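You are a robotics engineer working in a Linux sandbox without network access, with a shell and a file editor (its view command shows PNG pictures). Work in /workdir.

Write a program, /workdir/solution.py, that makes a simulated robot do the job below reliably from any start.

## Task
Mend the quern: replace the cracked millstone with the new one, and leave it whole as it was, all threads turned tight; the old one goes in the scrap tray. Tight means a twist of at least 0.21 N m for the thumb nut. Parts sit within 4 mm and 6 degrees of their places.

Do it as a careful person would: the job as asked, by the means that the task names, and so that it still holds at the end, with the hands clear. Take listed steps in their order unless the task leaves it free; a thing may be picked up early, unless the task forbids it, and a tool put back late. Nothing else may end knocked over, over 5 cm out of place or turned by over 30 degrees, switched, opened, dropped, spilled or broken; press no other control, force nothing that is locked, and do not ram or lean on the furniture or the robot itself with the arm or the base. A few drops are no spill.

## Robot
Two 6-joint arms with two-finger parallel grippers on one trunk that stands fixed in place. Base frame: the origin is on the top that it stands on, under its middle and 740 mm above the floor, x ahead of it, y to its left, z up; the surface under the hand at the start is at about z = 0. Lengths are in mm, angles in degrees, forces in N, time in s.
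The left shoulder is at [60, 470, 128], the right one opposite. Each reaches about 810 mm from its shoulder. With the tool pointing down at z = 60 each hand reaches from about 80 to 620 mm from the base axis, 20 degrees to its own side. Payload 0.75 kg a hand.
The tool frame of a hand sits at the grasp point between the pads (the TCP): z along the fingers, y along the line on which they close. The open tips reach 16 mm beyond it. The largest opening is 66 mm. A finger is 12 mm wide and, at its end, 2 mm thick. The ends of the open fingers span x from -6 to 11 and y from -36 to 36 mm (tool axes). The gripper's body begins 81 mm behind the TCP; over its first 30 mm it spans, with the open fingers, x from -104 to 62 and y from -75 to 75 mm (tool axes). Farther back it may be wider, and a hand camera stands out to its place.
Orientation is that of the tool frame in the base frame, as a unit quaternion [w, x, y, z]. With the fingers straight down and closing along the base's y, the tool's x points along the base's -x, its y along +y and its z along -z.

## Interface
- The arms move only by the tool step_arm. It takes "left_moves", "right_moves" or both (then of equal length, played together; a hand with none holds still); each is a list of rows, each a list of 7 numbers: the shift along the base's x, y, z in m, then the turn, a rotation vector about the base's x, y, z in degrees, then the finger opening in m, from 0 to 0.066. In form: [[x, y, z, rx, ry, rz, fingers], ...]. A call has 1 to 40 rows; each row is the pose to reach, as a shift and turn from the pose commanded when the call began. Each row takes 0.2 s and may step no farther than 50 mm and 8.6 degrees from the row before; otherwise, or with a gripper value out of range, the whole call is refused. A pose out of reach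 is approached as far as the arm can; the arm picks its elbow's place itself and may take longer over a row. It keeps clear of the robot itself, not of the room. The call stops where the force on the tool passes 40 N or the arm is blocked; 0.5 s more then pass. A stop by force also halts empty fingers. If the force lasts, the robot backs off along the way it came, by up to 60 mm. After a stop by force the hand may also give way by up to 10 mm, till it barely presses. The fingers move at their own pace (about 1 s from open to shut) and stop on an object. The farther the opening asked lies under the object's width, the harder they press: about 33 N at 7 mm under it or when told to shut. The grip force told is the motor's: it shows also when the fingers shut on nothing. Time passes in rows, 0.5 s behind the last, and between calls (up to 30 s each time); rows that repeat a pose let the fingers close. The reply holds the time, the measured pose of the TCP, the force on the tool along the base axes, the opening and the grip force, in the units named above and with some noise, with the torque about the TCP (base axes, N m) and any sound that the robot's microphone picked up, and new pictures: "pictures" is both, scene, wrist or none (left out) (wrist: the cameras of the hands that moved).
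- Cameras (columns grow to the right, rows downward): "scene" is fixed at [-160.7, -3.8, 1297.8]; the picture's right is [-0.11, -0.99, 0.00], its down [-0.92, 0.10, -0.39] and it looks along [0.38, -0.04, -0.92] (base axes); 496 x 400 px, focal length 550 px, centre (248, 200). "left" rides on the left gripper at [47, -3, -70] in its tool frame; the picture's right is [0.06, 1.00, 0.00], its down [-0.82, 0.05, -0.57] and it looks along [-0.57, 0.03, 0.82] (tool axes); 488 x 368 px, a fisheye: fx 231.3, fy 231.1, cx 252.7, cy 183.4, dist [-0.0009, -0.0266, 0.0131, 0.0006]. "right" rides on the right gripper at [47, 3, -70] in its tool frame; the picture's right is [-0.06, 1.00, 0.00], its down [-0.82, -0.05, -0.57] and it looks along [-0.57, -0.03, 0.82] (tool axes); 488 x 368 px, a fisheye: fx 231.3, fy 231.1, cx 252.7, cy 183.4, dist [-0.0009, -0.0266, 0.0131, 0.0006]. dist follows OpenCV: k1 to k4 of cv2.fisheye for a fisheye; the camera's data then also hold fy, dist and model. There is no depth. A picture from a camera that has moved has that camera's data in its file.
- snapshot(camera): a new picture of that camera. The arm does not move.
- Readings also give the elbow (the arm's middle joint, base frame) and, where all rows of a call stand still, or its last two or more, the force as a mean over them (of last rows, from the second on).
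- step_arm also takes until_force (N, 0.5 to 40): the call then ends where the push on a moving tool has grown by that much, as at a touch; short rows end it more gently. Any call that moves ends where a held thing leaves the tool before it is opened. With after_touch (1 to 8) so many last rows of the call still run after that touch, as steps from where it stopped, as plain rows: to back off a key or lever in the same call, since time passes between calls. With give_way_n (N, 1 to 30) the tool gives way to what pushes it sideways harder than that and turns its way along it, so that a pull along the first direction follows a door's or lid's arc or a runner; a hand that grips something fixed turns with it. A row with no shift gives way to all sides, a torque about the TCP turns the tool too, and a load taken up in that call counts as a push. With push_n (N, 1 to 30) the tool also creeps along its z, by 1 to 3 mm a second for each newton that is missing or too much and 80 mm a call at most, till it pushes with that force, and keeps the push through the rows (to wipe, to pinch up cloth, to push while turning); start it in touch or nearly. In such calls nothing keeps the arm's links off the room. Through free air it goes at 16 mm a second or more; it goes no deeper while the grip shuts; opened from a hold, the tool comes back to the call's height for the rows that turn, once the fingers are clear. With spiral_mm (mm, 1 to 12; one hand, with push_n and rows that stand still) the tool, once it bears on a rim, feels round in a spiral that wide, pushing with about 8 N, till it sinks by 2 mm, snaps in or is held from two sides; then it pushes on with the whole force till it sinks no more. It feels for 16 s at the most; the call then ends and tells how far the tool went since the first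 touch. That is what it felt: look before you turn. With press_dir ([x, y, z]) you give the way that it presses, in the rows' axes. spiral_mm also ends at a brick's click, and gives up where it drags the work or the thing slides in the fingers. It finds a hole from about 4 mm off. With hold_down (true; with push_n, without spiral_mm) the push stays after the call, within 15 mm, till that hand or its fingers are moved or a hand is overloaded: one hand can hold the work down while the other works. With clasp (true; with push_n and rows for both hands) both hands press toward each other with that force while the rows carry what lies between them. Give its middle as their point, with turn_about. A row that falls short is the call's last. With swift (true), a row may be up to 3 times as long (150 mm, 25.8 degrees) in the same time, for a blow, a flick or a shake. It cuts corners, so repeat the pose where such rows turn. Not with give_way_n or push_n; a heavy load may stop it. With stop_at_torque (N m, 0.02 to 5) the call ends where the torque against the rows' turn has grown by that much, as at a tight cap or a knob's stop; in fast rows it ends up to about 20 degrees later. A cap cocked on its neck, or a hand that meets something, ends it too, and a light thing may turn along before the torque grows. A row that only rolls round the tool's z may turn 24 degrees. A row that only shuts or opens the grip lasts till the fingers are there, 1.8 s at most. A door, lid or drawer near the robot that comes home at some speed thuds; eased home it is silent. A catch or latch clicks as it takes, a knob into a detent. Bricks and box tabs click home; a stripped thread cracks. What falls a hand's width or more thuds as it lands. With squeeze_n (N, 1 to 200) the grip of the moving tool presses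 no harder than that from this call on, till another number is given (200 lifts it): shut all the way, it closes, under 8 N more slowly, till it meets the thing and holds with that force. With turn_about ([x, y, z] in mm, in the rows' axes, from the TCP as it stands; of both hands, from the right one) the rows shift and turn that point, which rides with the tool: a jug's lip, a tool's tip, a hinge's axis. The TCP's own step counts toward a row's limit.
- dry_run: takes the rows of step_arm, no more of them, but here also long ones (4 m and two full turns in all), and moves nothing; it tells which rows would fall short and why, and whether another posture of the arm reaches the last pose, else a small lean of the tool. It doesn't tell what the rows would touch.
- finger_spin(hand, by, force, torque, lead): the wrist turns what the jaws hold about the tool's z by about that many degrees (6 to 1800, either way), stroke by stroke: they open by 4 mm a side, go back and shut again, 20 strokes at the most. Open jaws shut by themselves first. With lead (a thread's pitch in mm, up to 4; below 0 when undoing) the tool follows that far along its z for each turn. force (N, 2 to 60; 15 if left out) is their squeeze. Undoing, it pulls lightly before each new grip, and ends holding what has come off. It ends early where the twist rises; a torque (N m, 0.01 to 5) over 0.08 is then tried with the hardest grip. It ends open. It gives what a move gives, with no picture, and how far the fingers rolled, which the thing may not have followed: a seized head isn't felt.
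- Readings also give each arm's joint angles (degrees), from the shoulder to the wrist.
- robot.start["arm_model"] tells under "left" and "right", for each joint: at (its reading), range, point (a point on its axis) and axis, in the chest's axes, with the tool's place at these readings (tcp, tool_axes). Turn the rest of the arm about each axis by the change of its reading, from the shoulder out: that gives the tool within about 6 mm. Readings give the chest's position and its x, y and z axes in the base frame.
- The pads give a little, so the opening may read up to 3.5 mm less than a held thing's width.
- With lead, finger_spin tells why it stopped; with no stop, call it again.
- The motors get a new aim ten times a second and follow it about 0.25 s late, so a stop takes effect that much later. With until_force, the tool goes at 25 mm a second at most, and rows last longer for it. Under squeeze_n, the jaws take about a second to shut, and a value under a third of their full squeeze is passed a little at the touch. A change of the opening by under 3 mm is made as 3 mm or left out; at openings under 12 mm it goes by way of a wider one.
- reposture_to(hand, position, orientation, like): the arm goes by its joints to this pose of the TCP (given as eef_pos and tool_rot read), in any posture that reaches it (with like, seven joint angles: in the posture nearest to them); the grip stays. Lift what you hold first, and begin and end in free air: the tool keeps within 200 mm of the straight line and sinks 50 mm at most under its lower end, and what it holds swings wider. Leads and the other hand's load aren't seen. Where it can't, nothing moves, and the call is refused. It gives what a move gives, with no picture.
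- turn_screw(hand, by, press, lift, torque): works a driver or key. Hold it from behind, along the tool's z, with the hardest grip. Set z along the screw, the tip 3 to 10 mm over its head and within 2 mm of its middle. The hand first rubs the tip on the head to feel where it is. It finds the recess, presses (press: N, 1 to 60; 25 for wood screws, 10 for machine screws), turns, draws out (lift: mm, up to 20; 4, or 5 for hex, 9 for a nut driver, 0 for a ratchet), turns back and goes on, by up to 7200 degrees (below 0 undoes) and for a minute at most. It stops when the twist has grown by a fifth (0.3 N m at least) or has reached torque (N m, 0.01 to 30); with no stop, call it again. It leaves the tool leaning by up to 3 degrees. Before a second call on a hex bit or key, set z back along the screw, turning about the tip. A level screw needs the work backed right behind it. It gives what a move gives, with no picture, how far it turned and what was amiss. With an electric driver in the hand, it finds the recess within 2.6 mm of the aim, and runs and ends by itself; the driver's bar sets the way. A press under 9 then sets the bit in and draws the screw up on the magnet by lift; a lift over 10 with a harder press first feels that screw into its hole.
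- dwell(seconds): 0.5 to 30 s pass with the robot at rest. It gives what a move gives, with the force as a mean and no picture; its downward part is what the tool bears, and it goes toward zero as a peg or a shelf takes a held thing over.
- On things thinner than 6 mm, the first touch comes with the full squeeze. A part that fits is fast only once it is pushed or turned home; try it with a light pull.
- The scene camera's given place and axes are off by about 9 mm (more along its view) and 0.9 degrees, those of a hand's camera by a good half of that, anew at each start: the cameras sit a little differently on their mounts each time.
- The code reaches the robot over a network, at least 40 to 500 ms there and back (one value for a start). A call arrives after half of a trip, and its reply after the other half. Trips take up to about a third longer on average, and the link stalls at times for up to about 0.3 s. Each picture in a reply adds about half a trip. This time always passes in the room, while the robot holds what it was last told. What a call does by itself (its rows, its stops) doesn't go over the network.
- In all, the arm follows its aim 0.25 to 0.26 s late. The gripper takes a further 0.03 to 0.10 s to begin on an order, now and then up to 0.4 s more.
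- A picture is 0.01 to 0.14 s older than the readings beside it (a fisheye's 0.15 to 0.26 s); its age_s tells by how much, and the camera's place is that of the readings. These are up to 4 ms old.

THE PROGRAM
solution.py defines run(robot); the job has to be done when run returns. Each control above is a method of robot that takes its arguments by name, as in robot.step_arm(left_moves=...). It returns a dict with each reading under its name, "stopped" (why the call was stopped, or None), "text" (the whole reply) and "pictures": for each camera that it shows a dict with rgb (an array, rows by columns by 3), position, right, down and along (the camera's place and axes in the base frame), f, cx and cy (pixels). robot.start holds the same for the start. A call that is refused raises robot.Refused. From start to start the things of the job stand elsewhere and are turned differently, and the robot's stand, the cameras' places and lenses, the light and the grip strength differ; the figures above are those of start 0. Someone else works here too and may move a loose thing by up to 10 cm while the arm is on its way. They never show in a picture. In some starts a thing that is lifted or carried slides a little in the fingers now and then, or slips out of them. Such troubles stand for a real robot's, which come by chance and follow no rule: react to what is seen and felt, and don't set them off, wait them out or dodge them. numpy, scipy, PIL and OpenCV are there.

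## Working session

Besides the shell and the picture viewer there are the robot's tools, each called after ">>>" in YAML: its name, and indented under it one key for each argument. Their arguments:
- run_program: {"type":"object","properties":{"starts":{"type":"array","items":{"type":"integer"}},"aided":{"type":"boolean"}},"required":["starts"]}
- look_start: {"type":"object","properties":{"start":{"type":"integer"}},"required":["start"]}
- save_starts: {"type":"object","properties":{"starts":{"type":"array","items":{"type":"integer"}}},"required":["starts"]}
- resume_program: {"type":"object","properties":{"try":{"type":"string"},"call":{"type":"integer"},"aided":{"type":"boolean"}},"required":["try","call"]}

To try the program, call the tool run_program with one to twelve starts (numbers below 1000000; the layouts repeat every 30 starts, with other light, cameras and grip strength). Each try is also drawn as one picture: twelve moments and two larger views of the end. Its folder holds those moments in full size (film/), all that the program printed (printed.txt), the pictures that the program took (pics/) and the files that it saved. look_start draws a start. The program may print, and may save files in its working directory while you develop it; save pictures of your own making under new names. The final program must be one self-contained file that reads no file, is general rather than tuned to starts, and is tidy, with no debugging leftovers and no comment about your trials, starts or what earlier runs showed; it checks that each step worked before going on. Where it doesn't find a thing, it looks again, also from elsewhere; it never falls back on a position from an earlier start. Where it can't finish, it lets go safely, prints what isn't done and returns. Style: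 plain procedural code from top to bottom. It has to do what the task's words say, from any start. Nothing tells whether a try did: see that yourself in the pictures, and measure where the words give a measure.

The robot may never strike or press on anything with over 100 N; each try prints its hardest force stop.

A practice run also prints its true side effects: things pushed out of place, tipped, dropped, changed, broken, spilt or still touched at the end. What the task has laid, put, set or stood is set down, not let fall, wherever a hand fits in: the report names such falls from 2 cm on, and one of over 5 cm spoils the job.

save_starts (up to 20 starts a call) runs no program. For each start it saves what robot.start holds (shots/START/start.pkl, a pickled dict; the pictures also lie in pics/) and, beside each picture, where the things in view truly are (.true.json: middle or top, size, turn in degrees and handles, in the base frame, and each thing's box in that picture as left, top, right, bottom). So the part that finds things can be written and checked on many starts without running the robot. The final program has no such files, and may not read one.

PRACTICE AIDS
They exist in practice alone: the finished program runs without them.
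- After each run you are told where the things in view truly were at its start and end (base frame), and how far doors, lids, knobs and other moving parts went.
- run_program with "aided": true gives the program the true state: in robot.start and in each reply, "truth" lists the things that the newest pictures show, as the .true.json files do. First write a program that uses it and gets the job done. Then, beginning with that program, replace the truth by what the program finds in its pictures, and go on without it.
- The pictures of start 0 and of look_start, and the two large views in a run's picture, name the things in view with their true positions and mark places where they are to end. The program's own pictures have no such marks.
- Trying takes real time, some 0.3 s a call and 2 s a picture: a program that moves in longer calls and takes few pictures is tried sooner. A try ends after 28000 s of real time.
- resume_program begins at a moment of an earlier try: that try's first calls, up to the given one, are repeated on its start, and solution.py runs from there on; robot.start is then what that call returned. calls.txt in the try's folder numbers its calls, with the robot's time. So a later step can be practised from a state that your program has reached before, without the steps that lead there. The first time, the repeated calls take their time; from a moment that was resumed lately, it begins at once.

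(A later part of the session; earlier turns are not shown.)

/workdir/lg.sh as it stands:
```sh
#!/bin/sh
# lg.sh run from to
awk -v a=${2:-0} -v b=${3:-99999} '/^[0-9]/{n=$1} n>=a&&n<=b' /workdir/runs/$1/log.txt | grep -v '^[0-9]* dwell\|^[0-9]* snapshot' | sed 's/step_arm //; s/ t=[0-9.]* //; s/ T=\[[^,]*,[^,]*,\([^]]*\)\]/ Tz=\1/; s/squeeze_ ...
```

View /workdir/runs/092_start124/film.png

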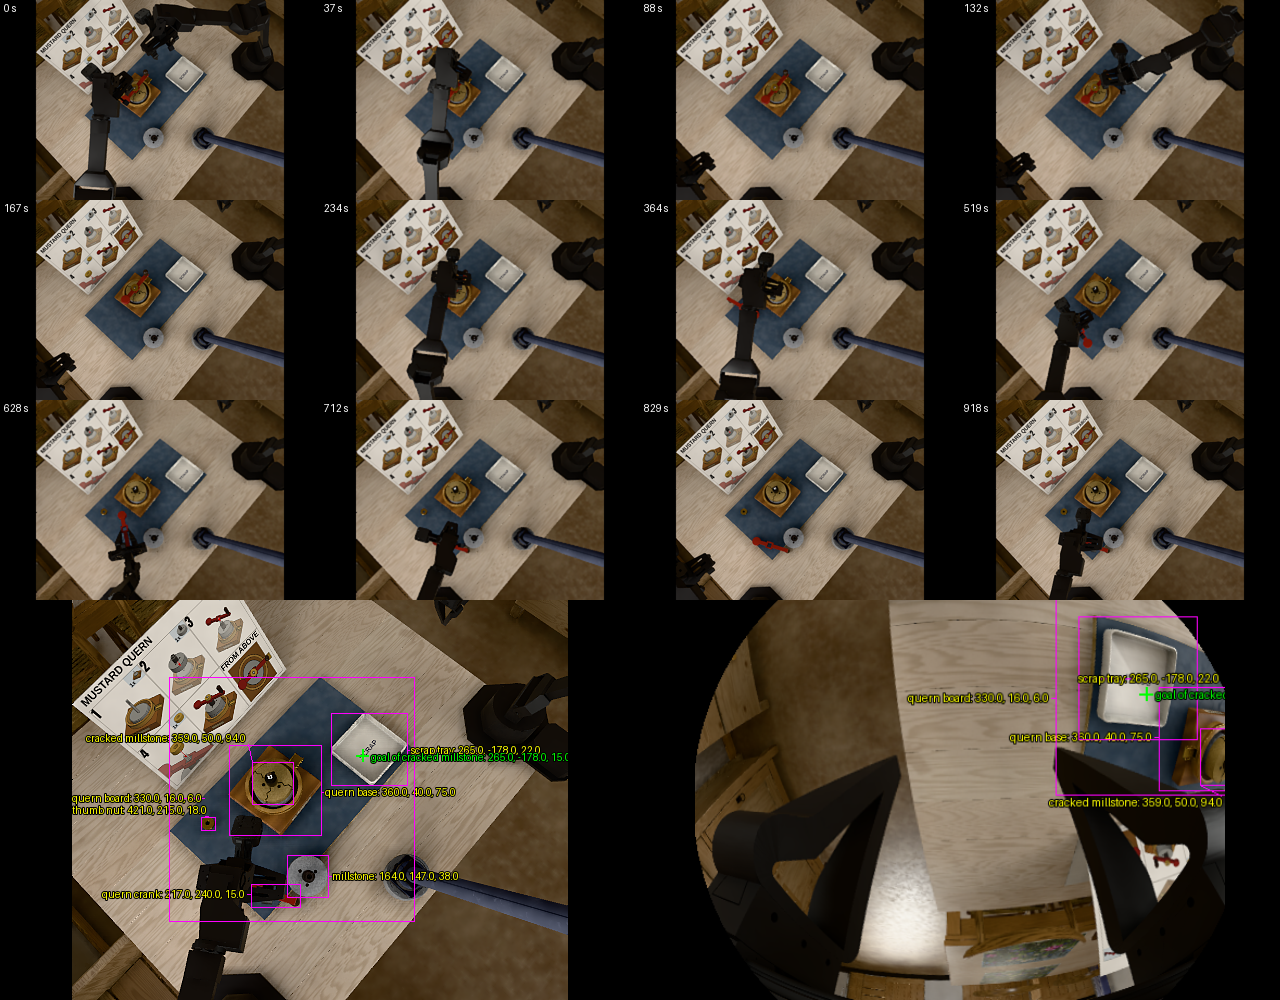

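```bash
cd /workdir; export OMP_NUM_THREADS=1; python3 vw.py 092_start124 224 236 241 252 271 277 360 366 372 -s 1
```

```text
(no output)
```

View /workdir/v/a.png

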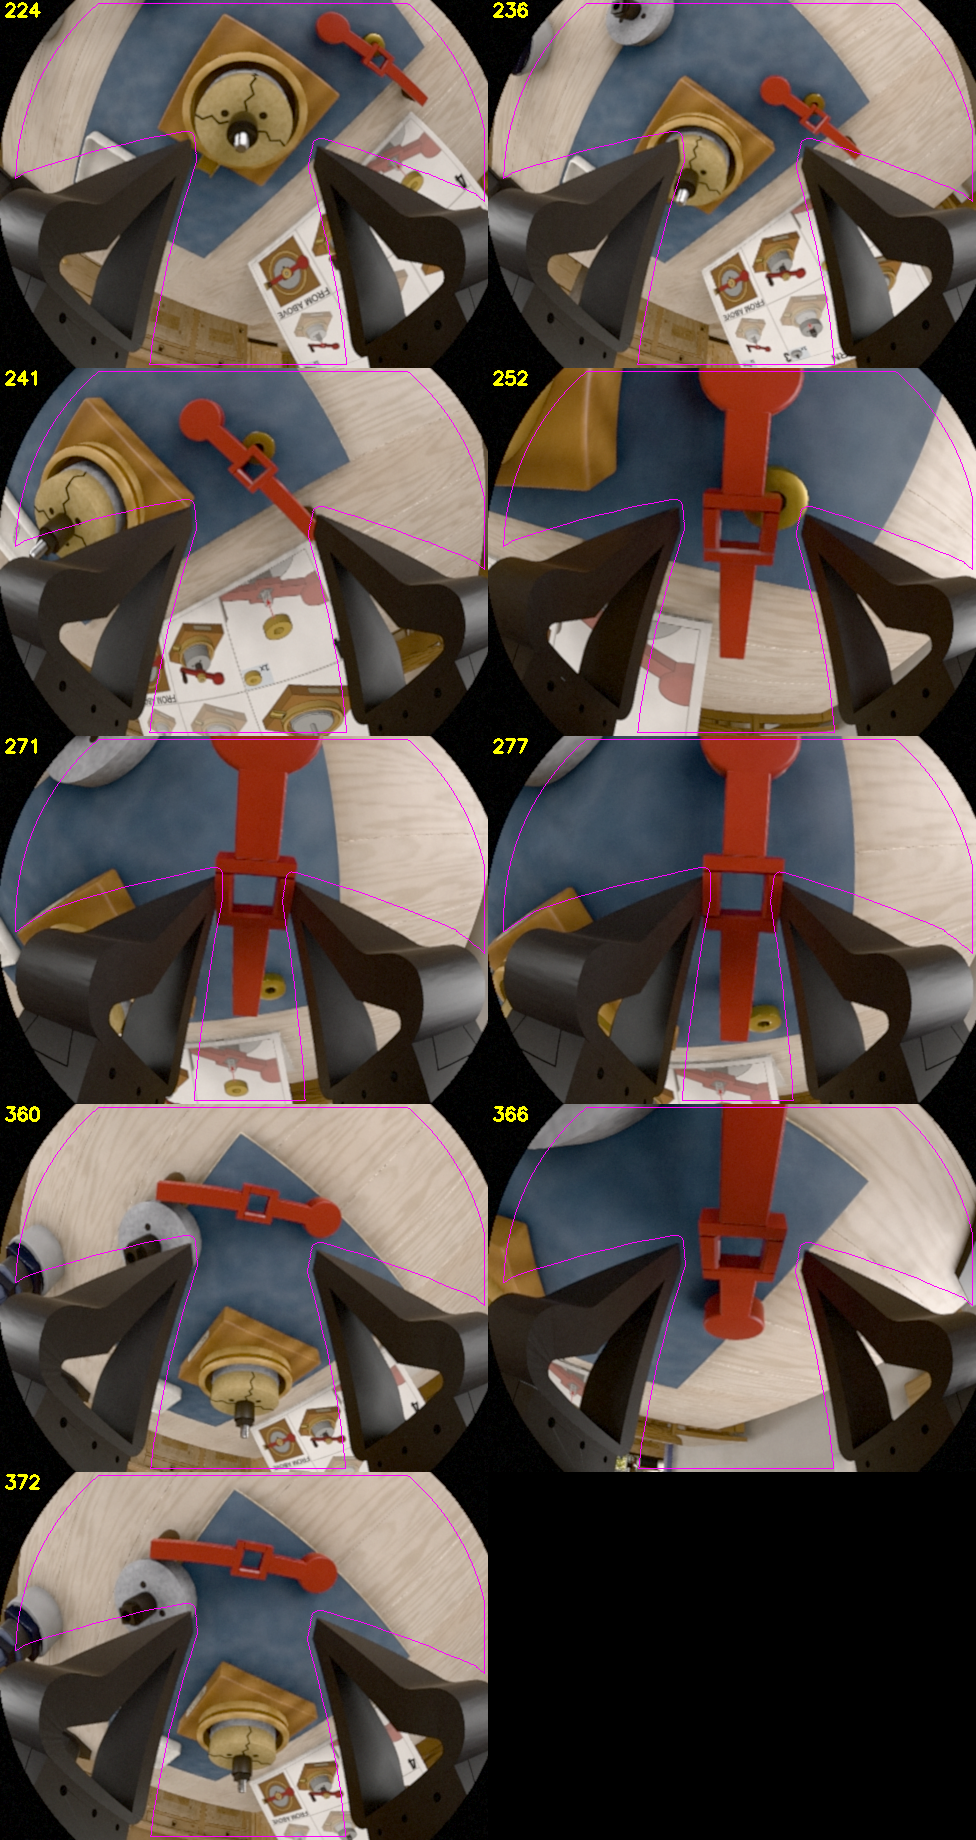

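```bash
cd /workdir; export OMP_NUM_THREADS=1; sh lg.sh 092_start109 345 482 200 | head -150; python3 vw.py 092_start109 | tail -1 | cut -c 900-
```

```text
345 r rows=4 at=[ 426.1 -202.5 29.4] tilt=[-1.4 0.5] j7=-34.9 F=[0.6, 0.6, 0.6] Tz= -0.01 w=51.9/0.1
346 r rows=2 at=[ 425.9 -202.4 27.5] tilt=[-1.3 0.7] j7=-35.0 F=[-0.4, 0.0, 1.6] Tz= -0.01 w=51.9/0.1
347 r rows=2 at=[ 426.3 -202.4 25.5] tilt=[-1.3 0.7] j7=-35.2 F=[-1.7, 0.5, 1.0] Tz= -0.01 w=51.9/0.0
348 r rows=2 at=[ 426.6 -203.7 25.6] tilt=[-1.6 0.6] j7=-35.1 F=[-3.4, -1.7, 0.0] Tz= -0.01 w=51.9/0.0
349 r rows=2 at=[ 426.8 -203.9 25.7] tilt=[-1.5 0.7] j7=-35.1 F=[-2.2, -1.2, -0.1] Tz= 0.01 w=51.9/0.1
350 r rows=2 at=[ 427.8 -203.7 27.2] tilt=[-1.5 0.7] j7=-35.1 F=[-3.4, -2.2, -0.4] Tz= 0.04 w=51.9/0.0
 crank seen 0.68 [ 426.8 -205.5 9.1] yaw 75.0 tilt 1.1 change [-0.1 0.4 -0.4 0.3 -0.1 -0.1]
353 r rows=2 at=[ 428.2 -203.6 27.5] tilt=[-1.5 0.7] j7=-35.0 F=[-2.4, -2.4, -0.4] Tz= -0.01 w=29.5/32.9
354 r rows=3 at=[ 427.4 -204.3 34.2] tilt=[-1.7 1.2] j7=-35.1 F=[0.3, 0.3, -5.4] Tz= -0.03 w=29.5/33.1
355 r rows=5 at=[ 428.7 -203.9 53.5] tilt=[-1.5 0.9] j7=-35.1 F=[0.6, 0.9, -5.2] Tz= 0.08 w=29.5/33.2
 crank seen 0.74 [ 427.7 -205.7 36.3] yaw 75.1 tilt 1.1 change [ 0.4 -0.2 0.4 0.9 0.6 0.2]
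358 r rows=6 at=[ 428.9 -203.3 182.2] tilt=[-1.3 0.8] j7=-35.5 F=[0.2, 0.7, -4.1] Tz= 0.0 w=29.5/33.0
359 r rows=18 at=[375.2 -91.9 180.6] tilt=[0.3 0.7] j7=71.0 F=[-3.2, -4.9, -4.1] Tz= 0.02 w=29.5/32.9
360 r rows=12 at=[356.5 -52.2 180. ] tilt=[1.1 0.8] j7=109.0 F=[2.1, 3.5, 1.7] Tz= 0.0 w=0.0/26.0 STOPPED stopped in row 8 (right hand): the held thing left the tool; the commanded pose is now the mea
 CHECKPOINT fall360 360
361 r rows=2 at=[356.4 -52.3 179.8] tilt=[1.1 0.8] j7=109.0 F=[1.8, 1.8, 1.2] Tz= -0.01 w=52.5/0.0
362 r rows=4 at=[355.8 -53.2 214.3] tilt=[1.4 0.6] j7=109.1 F=[-4.5, -6.1, -1.8] Tz= -0.04 w=52.5/0.0
363 r rows=19 at=[350. -39. 220.5] tilt=[-0.3 1.1] j7=3.5 F=[-4.4, -6.6, -3.7] Tz= -0.01 w=52.5/0.1
 quern seen 0.89 [343.5 -29. 10.9] yaw -70.0 tilt 0.1
 likeliest [('0.36', '[ 365.3 -167.3 10.1] yaw 178.1 tilt 1.0'), ('0.49', '[ 395. -167.3 32.5] yaw 2.4 tilt 109.3'), ('0.51', '[ 363.8 -170.8 29.7] yaw -177.9 tilt 107.7'), ('0.44', '[ 368.3 -157.2 37
366 r rows=18 at=[ 309.4 -287.3 232.4] tilt=[0.6 0.3] j7=12.8 F=[3.2, 1.5, 1.7] Tz= -0.04 w=52.5/0.0
367 r rows=7 at=[ 286.4 -442.5 252.2] tilt=[-0.1 -1.1] j7=3.0 F=[2.0, 0.4, 0.7] Tz= -0.04 w=52.5/0.1
 likeliest [('0.54', '[ 363.2 -164.5 11. ] yaw -179.2 tilt 0.0'), ('0.59', '[ 359.4 -155.9 31.7] yaw 179.2 tilt 95.7'), ('0.67', '[ 355.9 -157.2 33.8] yaw -0.4 tilt 98.8'), ('0.48', '[ 335.2 -163.2 38
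370 l rows=7 at=[249.6 331. 245.2] tilt=[0.6 0.7] j7=-0.1 F=[-2.1, 1.7, -1.3] Tz= 0.01 w=51.7/0.0
 likeliest [('0.09', '[135. 119.4 11. ] yaw 91.9 tilt 0.0'), ('0.16', '[141.8 135.8 33.2] yaw -81.3 tilt 108.2'), ('0.36', '[519.2 221.5 33.8] yaw 104.1 tilt 105.6'), ('0.43', '[512.7 235.3 39.4] yaw 
373 l rows=6 at=[171.6 248.9 248.7] tilt=[0.5 0.3] j7=-0.8 F=[-1.0, 2.1, -2.9] Tz= 0.04 w=51.7/0.1
 likeliest [('0.45', '[ 363.1 -179.6 11. ] yaw 2.0 tilt 0.0'), ('0.51', '[ 283.6 -160.2 35.7] yaw -164.9 tilt 116.4'), ('0.61', '[ 356. -156. 29.9] yaw 0.2 tilt 111.9'), ('0.47', '[297.8 -84.5 37.2] y
376 l rows=16 at=[292. 438.2 247.5] tilt=[0.1 0.6] j7=-0.3 F=[-3.0, 0.4, -2.5] Tz= 0.0 w=51.7/0.1
377 r rows=13 at=[ 353.9 -157. 166.1] tilt=[-0.3 0. ] j7=3.6 F=[-3.5, -2.8, -1.0] Tz= -0.03 w=52.5/0.2
378 r rows=2 at=[ 356.2 -155.1 163.2] tilt=[-0.2 -0.1] j7=3.1 F=[-0.2, 0.8, 0.6] Tz= 0.02 w=52.5/0.0
 likeliest [('0.44', '[ 355.4 -158.3 8.2] yaw 0.1 tilt 1.5'), ('0.65', '[ 363.5 -157.5 28.8] yaw 176.3 tilt 99.7'), ('0.69', '[ 360. -158.7 35.4] yaw 0.9 tilt 99.5'), ('0.40', '[ 360.1 -161.4 37. ] ya
 fetched crank [ 360. -158.7 35.4] yaw 0.9 tilt 99.5 False
 set_right [(np.float64(inf), 'left', 30), (np.float64(inf), 'left', 9), (np.float64(inf), 'right', 30), (149, 'right', 9)]
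381 r rows=3 at=[ 357.4 -155.3 203.7] tilt=[-0.1 -0. ] j7=3.0 F=[-0.1, -0.2, -2.9] Tz= 0.0 w=52.5/0.1
382 r rows=12 at=[ 291.2 -442.4 255.7] tilt=[ 0.2 -1.1] j7=2.4 F=[2.4, 0.2, 1.1] Tz= -0.01 w=52.5/0.0
385 r rows=12 at=[ 368.7 -180.8 160.4] tilt=[9. 7.2] j7=39.2 F=[-2.7, -2.8, -0.6] Tz= 0.01 w=52.5/0.1
386 r rows=3 at=[ 376.2 -177.8 140.4] tilt=[9.8 7. ] j7=37.1 F=[0.3, 0.2, 1.3] Tz= -0.01 w=52.5/0.1
 crank seen 0.67 [ 355.9 -160. 38.1] yaw 0.5 tilt 98.6 change [-4.1 -1.3 2.7 -0.9 -3. -0.3]
389 r rows=5 at=[ 360.9 -173.3 88.2] tilt=[8.7 3.8] j7=39.6 F=[-0.1, 0.2, 1.1] Tz= -0.01 w=52.5/0.1
 crank seen 0.53 [ 353.7 -159.6 39.2] yaw 1.0 tilt 99.0 change [-2.2 0.3 1.1 0.4 3.1 0.4]
392 r rows=5 at=[ 359.4 -169.2 59.2] tilt=[8.6 6.8] j7=37.2 F=[-1.4, -1.3, 1.0] Tz= -0.03 w=52.5/0.1
393 r rows=2 at=[ 358.8 -167.8 57.3] tilt=[8.8 7.2] j7=37.2 F=[-2.2, -1.4, 0.9] Tz= 0.05 w=52.5/0.1
 crank seen 0.46 [ 353.7 -159.3 37.6] yaw 0.9 tilt 99.1 change [-0. 0.4 -1.6 0.1 -0.2 -0.1]
396 r rows=2 at=[ 359.2 -165.9 56.2] tilt=[9.2 7.1] j7=37.0 F=[1.1, 1.2, 2.9] Tz= 0.04 w=0.0/25.0
397 r rows=2 at=[ 358.6 -165.4 56. ] tilt=[9.3 7.2] j7=36.9 F=[0.8, 0.6, 0.7] Tz= 0.04 w=52.2/0.0
398 r rows=4 at=[ 362.4 -172.8 95.1] tilt=[9.1 7.1] j7=37.6 F=[0.0, -0.3, -3.1] Tz= -0.02 w=52.2/0.0
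399 r rows=3 at=[ 369.6 -179.8 141.2] tilt=[9.1 6.7] j7=38.3 F=[0.2, 1.0, -2.7] Tz= -0.04 w=52.2/0.1
 crank seen 0.58 [ 355. -157.3 41.5] yaw 0.2 tilt 100.0 change [ 1.3 2. 3.9 0.8 -2.1 -0.8]
402 r rows=5 at=[ 363.2 -171.1 95.9] tilt=[10.1 4.3] j7=38.8 F=[-0.3, -0.3, 2.1] Tz= 0.06 w=52.2/0.1
 crank seen 0.55 [ 354.5 -156.9 41.7] yaw 0.5 tilt 99.8 change [-0.5 0.4 0.2 -0.2 1.1 0.3]
405 r rows=6 at=[ 360.3 -165.1 62.8] tilt=[9.8 5.2] j7=37.6 F=[0.6, 0.4, 1.7] Tz= 0.01 w=52.2/0.0
406 r rows=2 at=[ 358.6 -164.5 59.8] tilt=[9.9 5.8] j7=37.7 F=[0.0, -0.4, 1.5] Tz= 0.05 w=52.2/0.1
 crank seen 0.52 [ 351.8 -156.9 41.4] yaw 0.8 tilt 99.6 change [-2.7 0. -0.3 -0.2 2.7 0.4]
409 r rows=2 at=[ 355.2 -165.9 55.4] tilt=[9.2 8.4] j7=36.8 F=[-3.2, -2.6, 0.1] Tz= -0.02 w=52.2/0.0
410 r rows=2 at=[ 357.3 -164.3 57.6] tilt=[9.4 8.3] j7=36.8 F=[-1.2, -2.7, 0.7] Tz= 0.02 w=52.2/0.1
 crank seen 0.54 [ 351.1 -156.5 40.4] yaw 0.8 tilt 99.0 change [-0.7 0.3 -1. -0.6 -1. 0. ]
413 r rows=2 at=[ 357.8 -164.3 57.6] tilt=[9.4 8.3] j7=36.8 F=[-1.2, -1.9, -0.2] Tz= -0.02 w=0.0/26.1
414 r rows=2 at=[ 358.4 -163.8 58. ] tilt=[9.7 8.5] j7=36.2 F=[0.7, 0.5, 0.2] Tz= 0.02 w=52.5/0.1
415 r rows=4 at=[ 365.2 -170.6 96.4] tilt=[9.7 8.3] j7=37.2 F=[0.5, 0.9, -2.6] Tz= -0.01 w=52.5/0.1
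416 r rows=3 at=[ 368.6 -176.5 141.4] tilt=[9.1 7.4] j7=38.9 F=[0.9, -0.1, -2.0] Tz= -0.02 w=52.5/0.1
 crank seen 0.65 [ 351.2 -157.3 45.4] yaw 0.8 tilt 98.7 change [ 0.1 -0.7 5. -0.2 -0.2 0. ]
419 r rows=5 at=[ 363.2 -170.4 100.7] tilt=[8.7 7. ] j7=38.8 F=[0.7, -0.6, 2.4] Tz= 0.02 w=52.5/0.1
 crank seen 0.59 [ 351.1 -157.4 45.3] yaw 1.0 tilt 98.2 change [-0.2 -0.1 -0.1 -0.5 1.9 0.3]
422 r rows=6 at=[ 357. -165.2 66.2] tilt=[8. 8.8] j7=37.5 F=[0.3, 0.2, 1.6] Tz= 0.03 w=52.5/0.1
423 r rows=2 at=[ 355.8 -164.3 62.8] tilt=[8. 9.3] j7=37.4 F=[-1.4, -0.8, 0.8] Tz= 0.0 w=52.5/0.0
424 r rows=2 at=[ 355.7 -164.4 62. ] tilt=[8. 9.4] j7=37.5 F=[-0.7, -0.6, 0.3] Tz= 0.04 w=52.5/0.1
425 r rows=2 at=[ 357.4 -164.6 61.9] tilt=[8.2 9.1] j7=37.7 F=[2.8, 1.6, -0.9] Tz= 0.05 w=52.5/0.0
 crank seen 0.60 [ 350.9 -156.5 41.9] yaw 0.9 tilt 98.3 change [-0.2 0.9 -3.4 0. -0.5 -0.1]
428 r rows=2 at=[ 356.5 -163.7 59.7] tilt=[8.3 8.7] j7=37.8 F=[2.1, 1.6, 0.1] Tz= 0.04 w=52.5/0.0
 crank seen 0.64 [ 350.9 -156.3 40.5] yaw 0.8 tilt 98.1 change [ 0.1 0.2 -1.5 -0.2 -0.8 0. ]
431 r rows=2 at=[ 356. -163.6 59.6] tilt=[8.2 8.7] j7=38.0 F=[0.2, 0.1, -0.1] Tz= -0.01 w=0.0/25.4
432 r rows=2 at=[ 356. -163.9 59.5] tilt=[8.1 8.7] j7=38.0 F=[-0.5, 0.6, 0.4] Tz= 0.02 w=52.1/0.0
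433 r rows=4 at=[ 360.1 -169.3 96.1] tilt=[8. 9.1] j7=38.9 F=[0.1, 0.8, -3.8] Tz= -0.03 w=52.1/0.1
434 r rows=4 at=[ 361.4 -168.8 171. ] tilt=[8.2 9.1] j7=42.0 F=[-0.2, 0.3, -2.1] Tz= 0.01 w=52.1/0.1
435 r rows=3 at=[ 344.7 -173.8 174.5] tilt=[ 8.8 -7.9] j7=49.8 F=[3.0, 2.7, 0.7] Tz= 0.0 w=52.1/0.1
436 r rows=4 at=[ 342.4 -176.3 143.3] tilt=[ 7.8 -7.6] j7=50.1 F=[1.3, 0.5, 1.3] Tz= -0.01 w=52.1/0.0
 crank seen 0.66 [ 353.3 -156.9 44.3] yaw 1.0 tilt 98.2 change [ 2.4 -0.5 3.8 0.1 2.5 0.2]
439 r rows=5 at=[ 352.1 -169.2 94.3] tilt=[ 7.6 -4.5] j7=47.4 F=[-0.5, -0.3, 1.3] Tz= 0.04 w=52.1/0.0
 crank seen 0.55 [ 354.9 -156.3 40.6] yaw 1.0 tilt 97.8 change [ 1.7 0.5 -3.7 -0.4 -0.7 0. ]
442 r rows=6 at=[ 357.1 -165. 61.7] tilt=[ 7.5 -5.1] j7=47.8 F=[-0.4, -0.1, 1.8] Tz= 0.03 w=52.1/0.0
443 r rows=2 at=[ 358.8 -163.9 58.7] tilt=[ 7.9 -5.7] j7=47.7 F=[0.0, -0.2, 1.9] Tz= 0.01 w=52.1/0.1
 crank seen 0.51 [ 355.7 -156.1 39.8] yaw 0.7 tilt 98.3 change [ 0.7 0.3 -0.8 0.5 -1.6 -0.3]
446 r rows=2 at=[ 359.3 -164.3 57.5] tilt=[ 7.9 -5.7] j7=47.7 F=[-1.0, -1.7, 2.3] Tz= 0.0 w=0.0/17.4
447 r rows=2 at=[ 359.4 -161.9 58.7] tilt=[ 8.1 -5.7] j7=47.9 F=[-1.0, -0.6, 1.0] Tz= -0.01 w=52.0/0.1
448 r rows=4 at=[ 354.9 -169.6 96.6] tilt=[ 7.7 -5.6] j7=48.4 F=[-0.1, 0.3, -2.5] Tz= 0.04 w=52.0/0.1
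449 r rows=3 at=[ 349.1 -175.1 142. ] tilt=[ 8.2 -7. ] j7=49.4 F=[0.6, 0.4, -2.5] Tz= -0.03 w=52.0/0.1
 crank seen 0.72 [ 349.4 -166.9 40.1] yaw 5.0 tilt 92.5 change [ -6.3 -10.9 0.3 -5.8 -0.7 5. ]
452 r rows=5 at=[ 360.4 -172.9 91.4] tilt=[1.8 7.6] j7=38.3 F=[-3.5, -2.3, 0.0] Tz= -0.02 w=52.0/0.1
 crank seen 0.73 [ 351.3 -166.1 40.1] yaw 5.3 tilt 92.5 change [ 1.9 0.8 0. -0.1 0.9 0.3]
455 r rows=5 at=[ 359.3 -171.5 62.5] tilt=[1.7 8. ] j7=37.3 F=[-0.3, 0.1, 2.0] Tz= 0.02 w=52.0/0.0
456 r rows=2 at=[ 357. -170.8 59.1] tilt=[1.5 8.5] j7=37.4 F=[0.2, -0.4, 2.0] Tz= -0.03 w=52.0/0.1
 crank seen 0.69 [ 351.9 -165.7 38.9] yaw 5.2 tilt 91.9 change [ 0.6 0.4 -1.2 -0.6 0.5 -0.1]
459 r rows=2 at=[ 356.8 -171.3 55.2] tilt=[1.1 8.9] j7=37.9 F=[-3.1, -2.4, 0.2] Tz= 0.02 w=52.0/0.2
460 r rows=2 at=[ 357.1 -171.1 55.7] tilt=[0.9 9.1] j7=37.8 F=[-2.8, -2.7, -0.4] Tz= 0.0 w=52.0/0.1
461 r rows=2 at=[ 357.8 -170.6 56.9] tilt=[0.9 9.1] j7=37.8 F=[-3.0, -2.7, -0.2] Tz= -0.01 w=52.0/0.0
 crank seen 0.70 [ 353.3 -165.7 38. ] yaw 5.0 tilt 91.8 change [ 1.4 0.1 -0.9 -0.2 0.7 -0.1]
464 r rows=2 at=[ 359.4 -170.2 55.4] tilt=[0.6 9.7] j7=37.1 F=[-3.8, -3.0, 0.1] Tz= -0.03 w=52.0/0.0
 crank seen 0.70 [ 354.8 -165.6 37.8] yaw 5.0 tilt 91.7 change [ 1.5 0.1 -0.3 -0.2 0.7 0. ]
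467 r rows=2 at=[ 361.9 -170.5 55. ] tilt=[ 1. 10.4] j7=36.7 F=[-3.6, -2.7, -1.3] Tz= -0.02 w=52.0/0.0
 crank seen 0.70 [ 355.7 -165.6 35.6] yaw 5.2 tilt 91.9 change [ 0.9 0.1 -2.2 0.3 -1.2 0.1]
470 r rows=2 at=[ 362. -170.4 54.8] tilt=[ 0.9 10.4] j7=36.8 F=[-3.3, -2.1, -0.4] Tz= 0.0 w=8.2/32.9
471 r rows=3 at=[ 362.3 -170.9 63.6] tilt=[ 0.7 10.7] j7=37.1 F=[0.2, 0.2, -4.2] Tz= -0.01 w=8.2/32.6
472 r rows=5 at=[ 362.3 -170.6 84.3] tilt=[ 1. 10.3] j7=37.2 F=[1.0, -0.2, -4.2] Tz= -0.02 w=8.2/33.1
473 r rows=3 at=[ 362.6 -170.6 91.2] tilt=[ 0.9 10.3] j7=37.5 F=[1.5, 1.5, -4.8] Tz= 0.02 w=8.2/32.8
 crank seen 0.87 [ 356.5 -165.4 72. ] yaw 5.1 tilt 91.9 change [ 0.1 0. -0.5 0.2 -2.2 -0.2]
 tip at [384. 148. 25.8] yaw 122.4 tilt 42.0 hand [372.4 143.8 43.1] yaw -60.0 tilt 132.0
476 r rows=6 at=[ 364.3 -169.3 202. ] tilt=[ 1.1 10.1] j7=40.8 F=[1.1, 1.1, -4.4] Tz= -0.05 w=8.2/33.1
477 r rows=18 at=[366.9 14.2 202.8] tilt=[ 8. -23.3] j7=-1.9 F=[-0.7, -0.2, 0.1] Tz= 0.04 w=0.0/25.3 STOPPED stopped in row 15 (right hand): the held thing left the tool; the commanded pose is now the
 CHECKPOINT fall477 477
478 r rows=2 at=[366.8 14.1 202.7] tilt=[ 8. -23.3] j7=-1.9 F=[0.6, 0.5, 0.1] Tz= 0.01 w=52.2/0.0
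479 r rows=4 at=[365.7 13.9 238.5] tilt=[ 8.4 -23.4] j7=-4.5 F=[-3.9, -7.3, -2.5] Tz= 0.01 w=52.2/0.1
480 r rows=5 at=[350.8 -20.1 222.1] tilt=[ 5.3 -3.8] j7=3.4 F=[-2.2, -4.5, -0.9] Tz= 0.01 w=52.2/0.0
 quern seen 0.91 [344.2 -28.9 11.3] yaw -70.0 tilt 0.0
 likeliest [('0.47', '[441.8 -1.4 6.8] yaw 118.7 tilt 3.6'), ('0.53', '[451.1 5.6 28.5] yaw 118.1 tilt 118.8'), ('0.67', '[434.5 1.4 25.3] yaw 109.5 tilt 92.5'), ('0.45', '[439. -1.9 26.5] yaw 120.6 t
 fetched crank [434.5 1.4 25.3] yaw 109.5 tilt 92.5 False
 set_right [(np.float64(inf), 'left', 30), (np.float64(inf), 'left', 9), (np.float64(inf), 'right', 30), (np.float64(inf), 'right', 9)]
 calls 482 real 1475 cpu 152
(418, 'r'), (421, 'r'), (427, 'r'), (430, 'r'), (438, 'r'), (441, 'r'), (445, 'r'), (451, 'r'), (454, 'r'), (458, 'r'), (463, 'r'), (466, 'r'), (469, 'r'), (475, 'r'), (482, 'r')]
```

```bash
cd /workdir; export OMP_NUM_THREADS=1; python3 vw.py 092_start109 365 380 391 395 412 451 469 475 482 -o -s 1
```

```text
(no output)
```

View /workdir/v/a.png

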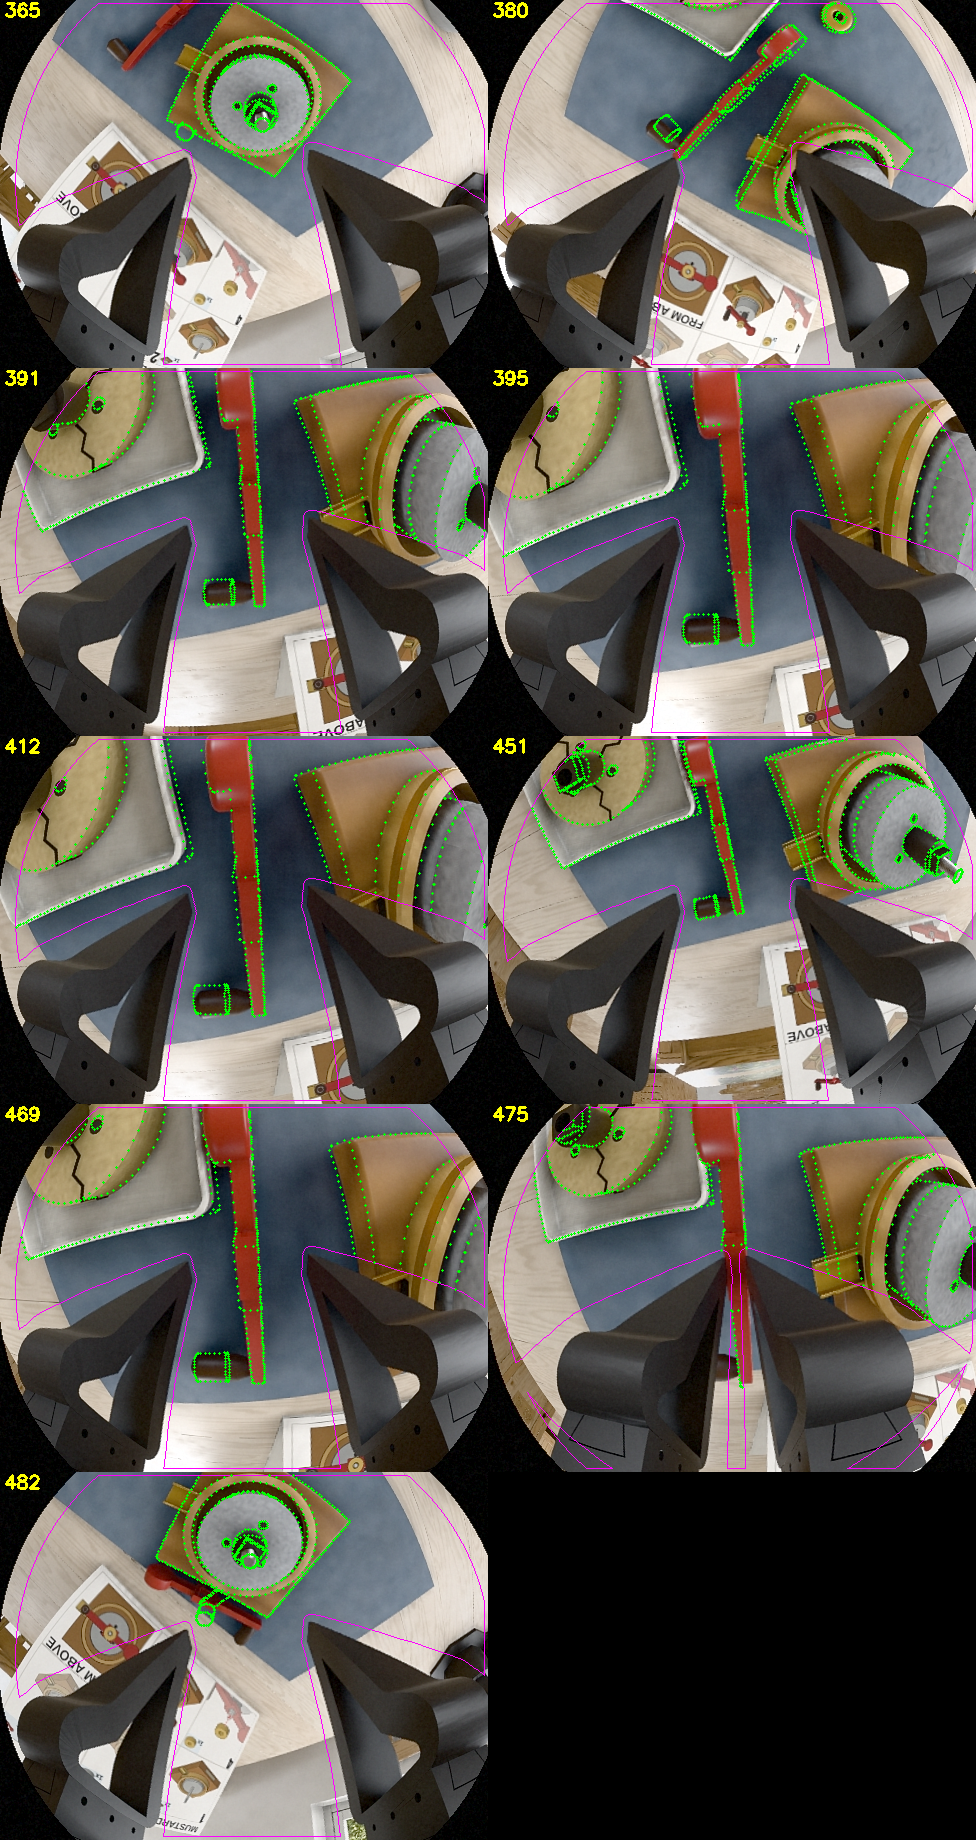

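```bash
cd /workdir; sed -n 95,265p src/d_vision.py; cat t20.py; cat ed.py
```

```text
    return np.minimum((low - start) / d, (high - start) / d), np.maximum((low - start) / d, (high - start) / d)


def within(start, d, radius):
    a, b = (d[:, :2] ** 2).sum(1) + 1e-12, d[:, :2] @ start[:2]
    square = b * b - a * (start[:2] @ start[:2] - radius ** 2)
    root = np.sqrt(np.maximum(square, 0))
    return np.where(square > 0, (-b - root) / a, 9), np.where(square > 0, (-b + root) / a, 9)


def hidden(solids, eye, P):
    """Which points lie behind one of the solids, seen from the eye."""
    d, hit = P - eye, np.zeros(len(P), bool)
    for solid in solids:
        kind = solid[0]
        skin = 1.5 if kind == "lip" else 0.3
        spans = [between(eye[2], d[:, 2], solid[-2] + skin, solid[-1] - skin)]
        if kind == "box":
            spans += [between(eye[k], d[:, k], solid[1 + 2 * k] + skin, solid[2 + 2 * k] - skin) for k in (0, 1)]
        elif kind == "rod":
            spans.append(within(eye - [solid[1], solid[2], 0], d, solid[3] - skin))
        elif kind in ("spot", "slot"):
            continue
        else:
            spans.append(within(eye, d, solid[2] - skin))
        enter, leave = np.max(spans, 0)[0].clip(0), np.min(spans, 0)[1].clip(None, 1)
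        through = enter < leave
        if kind in ("tube", "lip"):
            hole = within(eye, d, solid[1] + skin)
            through &= (enter < hole[0]) | (leave > hole[1])
        hit |= through
    return hit


def outline(view, solids, T, others=()):
    """Visible edge points of a part at the pose T: in the part's frame, as pixels, and their normals."""
    to_camera = inv(view.at) @ T
    eye = inv(to_camera)[:3, 3]
    found = [edge for solid in solids for edge in edges(solid, eye)]
    P, along = np.vstack([e[0] for e in found]), np.vstack([e[1] for e in found])
    seen = ~hidden(solids, eye, P)
    for other, place in others:
        seen &= ~hidden(other, put(inv(place) @ T, eye), put(inv(place) @ T, P))
    return (P[seen], *pixels_and_normals(view.lens, to_camera, P[seen], along[seen]))


def pixels_and_normals(lens, to_camera, P, along):
    pixels = project(lens, put(to_camera, P))
    tangent = project(lens, put(to_camera, P + 0.1 * along)) - pixels
    return pixels, tangent[:, ::-1] * [-1, 1] / (np.linalg.norm(tangent, axis=1, keepdims=True) + 1e-12)


def nearest_edges(image, pixels, normals, reach):
    """For each pixel the picture's edge along its normal, and how much that edge counts (0 to 1)."""
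    s = np.arange(-reach - 1.5, reach + 1.51, 0.5)
    line = pixels[:, None] + normals[:, None] * s[None, :, None]
    aside = (normals[:, ::-1] * [-1, 1])[:, None]
    colour = sum(cv2.remap(image, np.float32(line + k * aside), None, cv2.INTER_LINEAR, borderMode=cv2.BORDER_REPLICATE)
                 for k in (-1.2, 0, 1.2)) / 3
    slope = np.linalg.norm(colour[:, 4:] - colour[:, :-4], axis=2) / np.sqrt(colour[:, 2:-2].mean(2).clip(0) + 15)
    before, here, after, s = slope[:, :-2], slope[:, 1:-1], slope[:, 2:], s[3:-3]
    score = ((here >= before) & (here > after)) * np.minimum(here, 3 + 0.2 * here) * np.exp(-0.85 * (s / reach) ** 2)
    pick = np.arange(len(pixels)), score.argmax(1)
    bow = np.minimum(before[pick] - 2 * here[pick] + after[pick], -1e-6)
    offset = s[pick[1]] + np.clip(0.25 * (before[pick] - after[pick]) / bow, -0.5, 0.5)
    return pixels + normals * offset[:, None], (score[pick] > 0) * np.clip((here[pick] - 0.5) / 1.5, 0, 1)


def match(view, solids, T, reach, others=()):
    """Pairs a part's visible edge points with edges in the picture."""
    P, pixels, normals = outline(view, solids, T, others)
    keep = usable(view, pixels)
    if not keep.any():
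        return P[keep], pixels[keep], normals[keep], np.zeros(0)
    found, weight = nearest_edges(view.vivid, pixels[keep], normals[keep], reach)
    return P[keep], found, normals[keep], weight


def misfit(lens, to_camera, pairs):
    P, found, normals, _ = pairs
    return ((project(lens, put(to_camera, P)) - found) * normals).sum(1)


def refine(views, solids, T, spread, others=(), prior=None, reaches=(8, 6, 4, 3, 3, 2, 2)):
    """Fits a part's pose to the views. spread: how far each of its six values may be from the prior's.

    Returns the pose and the share of its visible outline that the pictures confirm."""
    prior, stiffness = T if prior is None else prior, 4 / np.array(spread, float) ** 2
    for reach in reaches:
        pairs = [match(view, solids, T, reach, others) for view in views]
        weight = np.concatenate([p[3] for p in pairs])
        if len(weight) < 8:
            return T, 0.0
        for _ in range(3):
            errors = [np.concatenate([misfit(view.lens, inv(view.at) @ T @ step(v), p) for view, p in zip(views, pairs)])
                      for v in np.vstack([np.zeros(6), 1e-3 * np.eye(6)])]
            error, J = errors[0], (np.array(errors[1:]) - errors[0]).T / 1e-3
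            w = weight / (1 + (4 * error / reach) ** 2)
            drift = gap(inv(prior) @ T, np.eye(4))
            T = T @ step(-np.linalg.solve(J.T @ (J * w[:, None]) + np.diag(stiffness),
                                          J.T @ (w * error) + stiffness * drift))
    return T, np.sum((abs(error) < 0.9) * np.minimum(1, 3 * weight)) / max(len(weight), 25)


def likeness(view, part):
    """How well each pixel has the part's colour (0 to 1)."""
    logs = np.log(cv2.GaussianBlur(view.rgb, (0, 0), 1) + 6)
    ratios = logs[..., ::2] - logs[..., 1:2]
    return np.max([np.exp(-0.5 * (((ratios - tint[:2]) / tint[2:]) ** 2).sum(2)) for tint in part.tints], 0)


def sample(view, image, points):
    """The values of an image of the view at those of the points that it shows."""
    pixels = project(view.lens, put(inv(view.at), points))
    column, row = np.round(pixels[usable(view, pixels)]).astype(int).T
    return image[row, column]


def painted(view, part, T):
    """How well the part's marks have its colour, if it is at T."""
    values = sample(view, likeness(view, part), put(T, part.marks))
    return np.percentile(values, 65) if values.size else 0.0


def evidence(view, part):
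    """Padded maps: how strong the picture's edges are in eight directions, and the part's colour."""
    image = cv2.GaussianBlur(view.vivid, (0, 0), 1)
    scale = 4 * np.sqrt(image.mean(2).clip(0) + 15)
    gx, gy, maps = cv2.Sobel(image, cv2.CV_32F, 1, 0), cv2.Sobel(image, cv2.CV_32F, 0, 1), []
    for a in np.arange(8) * np.pi / 8:
        across, along = gx * np.cos(a) + gy * np.sin(a), gy * np.cos(a) - gx * np.sin(a)
        maps.append(np.clip((np.linalg.norm(across, axis=2) - np.linalg.norm(along, axis=2)) / scale, 0, 1.5))
    maps = [np.where(view.clear > 0, m, 0.15).astype(np.float32) for m in maps + [likeness(view, part)]]
    return [np.pad(cv2.GaussianBlur(m, (0, 0), 1.5), 2 * SLIDE + 1, constant_values=0.15) for m in maps]


def slide(view, maps, part, T):
    """Slides the part's outline over the picture. Returns the best score and the pose there."""
    def mean(layers, pixels):
        corners = np.round(pixels).astype(int).clip(-SLIDE, np.array(view.clear.shape[::-1]) + SLIDE) + SLIDE + 1
        return sum(maps[k][v:v + 2 * SLIDE + 1:2, u:u + 2 * SLIDE + 1:2] for k, (u, v) in zip(layers, corners)) / len(pixels)

    P, pixels, normals = outline(view, part.solids, T)
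    marks = project(view.lens, put(inv(view.at) @ T, part.marks))
    directions = np.round(np.arctan2(normals[:, 1], normals[:, 0]) / np.pi * 8).astype(int) % 8
    score = mean(directions, pixels) * (0.3 + mean([8] * len(marks), marks))
    row, column = np.unravel_index(score.argmax(), score.shape)
    middle, eye = put(T, P.mean(0)), view.at[:3, 3]
    sight = view.at[:3, :3] @ ray(view.lens, project(view.lens, put(inv(view.at), middle)) + 2 * np.array([column, row]) - SLIDE)
    if sight[2] > -0.15:
        return 0.0, T
    return score.max(), pose(eye + sight * (middle[2] - eye[2]) / sight[2] - middle) @ T


def search(view, part, guesses, spread, others=(), allowed=lambda T: True):
    """The best fit of a part near any of the guesses: its pose and how sure it is (0 to 1)."""
    maps, hits = evidence(view, part), [(0, T) for T in guesses]
    for keep in (16, 5):
        hits = sorted((slide(view, maps, part, T) for _, T in hits), key=lambda hit: -hit[0] * allowed(hit[1]))[:keep]
    fits = [refine([view], part.solids, T, spread, others) for _, T in hits]
    return max(((T, share * min(1, 2.5 * painted(view, part, T)) * allowed(T)) for T, share in fits), key=lambda fit: fit[1])


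def around(view, part, centre, radius, attitudes=None):
    """Guesses that cover a square round a point: in these attitudes, or else upright at all turns of the part."""
    spacing = 1.6 * SLIDE * np.linalg.norm(view.at[:3, 3] - centre) / view.lens["f"]
    offsets = spacing * np.arange(-int(radius / spacing + 0.5), int(radius / spacing + 0.5) + 1)
    attitudes = attitudes or [spin(yaw) for yaw in np.arange(0, part.period, 15)]
    return [pose(centre + np.array([x, y, 0])) @ T for x in offsets for y in offsets for T in attitudes]


from hx import *
import time
class R: f=sys.stdout
def case(run, n, name, at=None):
    V=pickle.load(open(f'runs/{run}/views.pkl','rb')); v=min(V,key=lambda v:abs(v.n-n)); make_parts(); S.robot=R
    for p in S.parts: p.at,p.mounted=v.state[p.name]
    part=getattr(S,name); part.mounted=False
    t=time.time(); print('==',run,v.n)
    T,sure=spot_near(v,part) if v.arm else spot(v,part,True)
    print('->',show(T),round(sure,2),'t',round(time.time()-t,1))
for a in sys.argv[1:]:
    r,n,p=a.split(':'); case(os.path.basename(__import__('glob').glob('runs/'+r+'*')[0]),int(n),p)
def sub(f,a,b,n=1):
    f='/workdir/src/'+f+'.py'
    s=open(f).read(); assert s.count(a)>=1,(f,a); assert n==0 or s.count(a)==n,(f,a,s.count(a)); open(f,'w').write(s.replace(a,b))
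def cut(f,a,b,new):
    f='/workdir/src/'+f+'.py'
    s=open(f).read(); i=s.index(a); j=s.index(b,i) if b else len(s); open(f,'w').write(s[:i]+new+s[j:])
```

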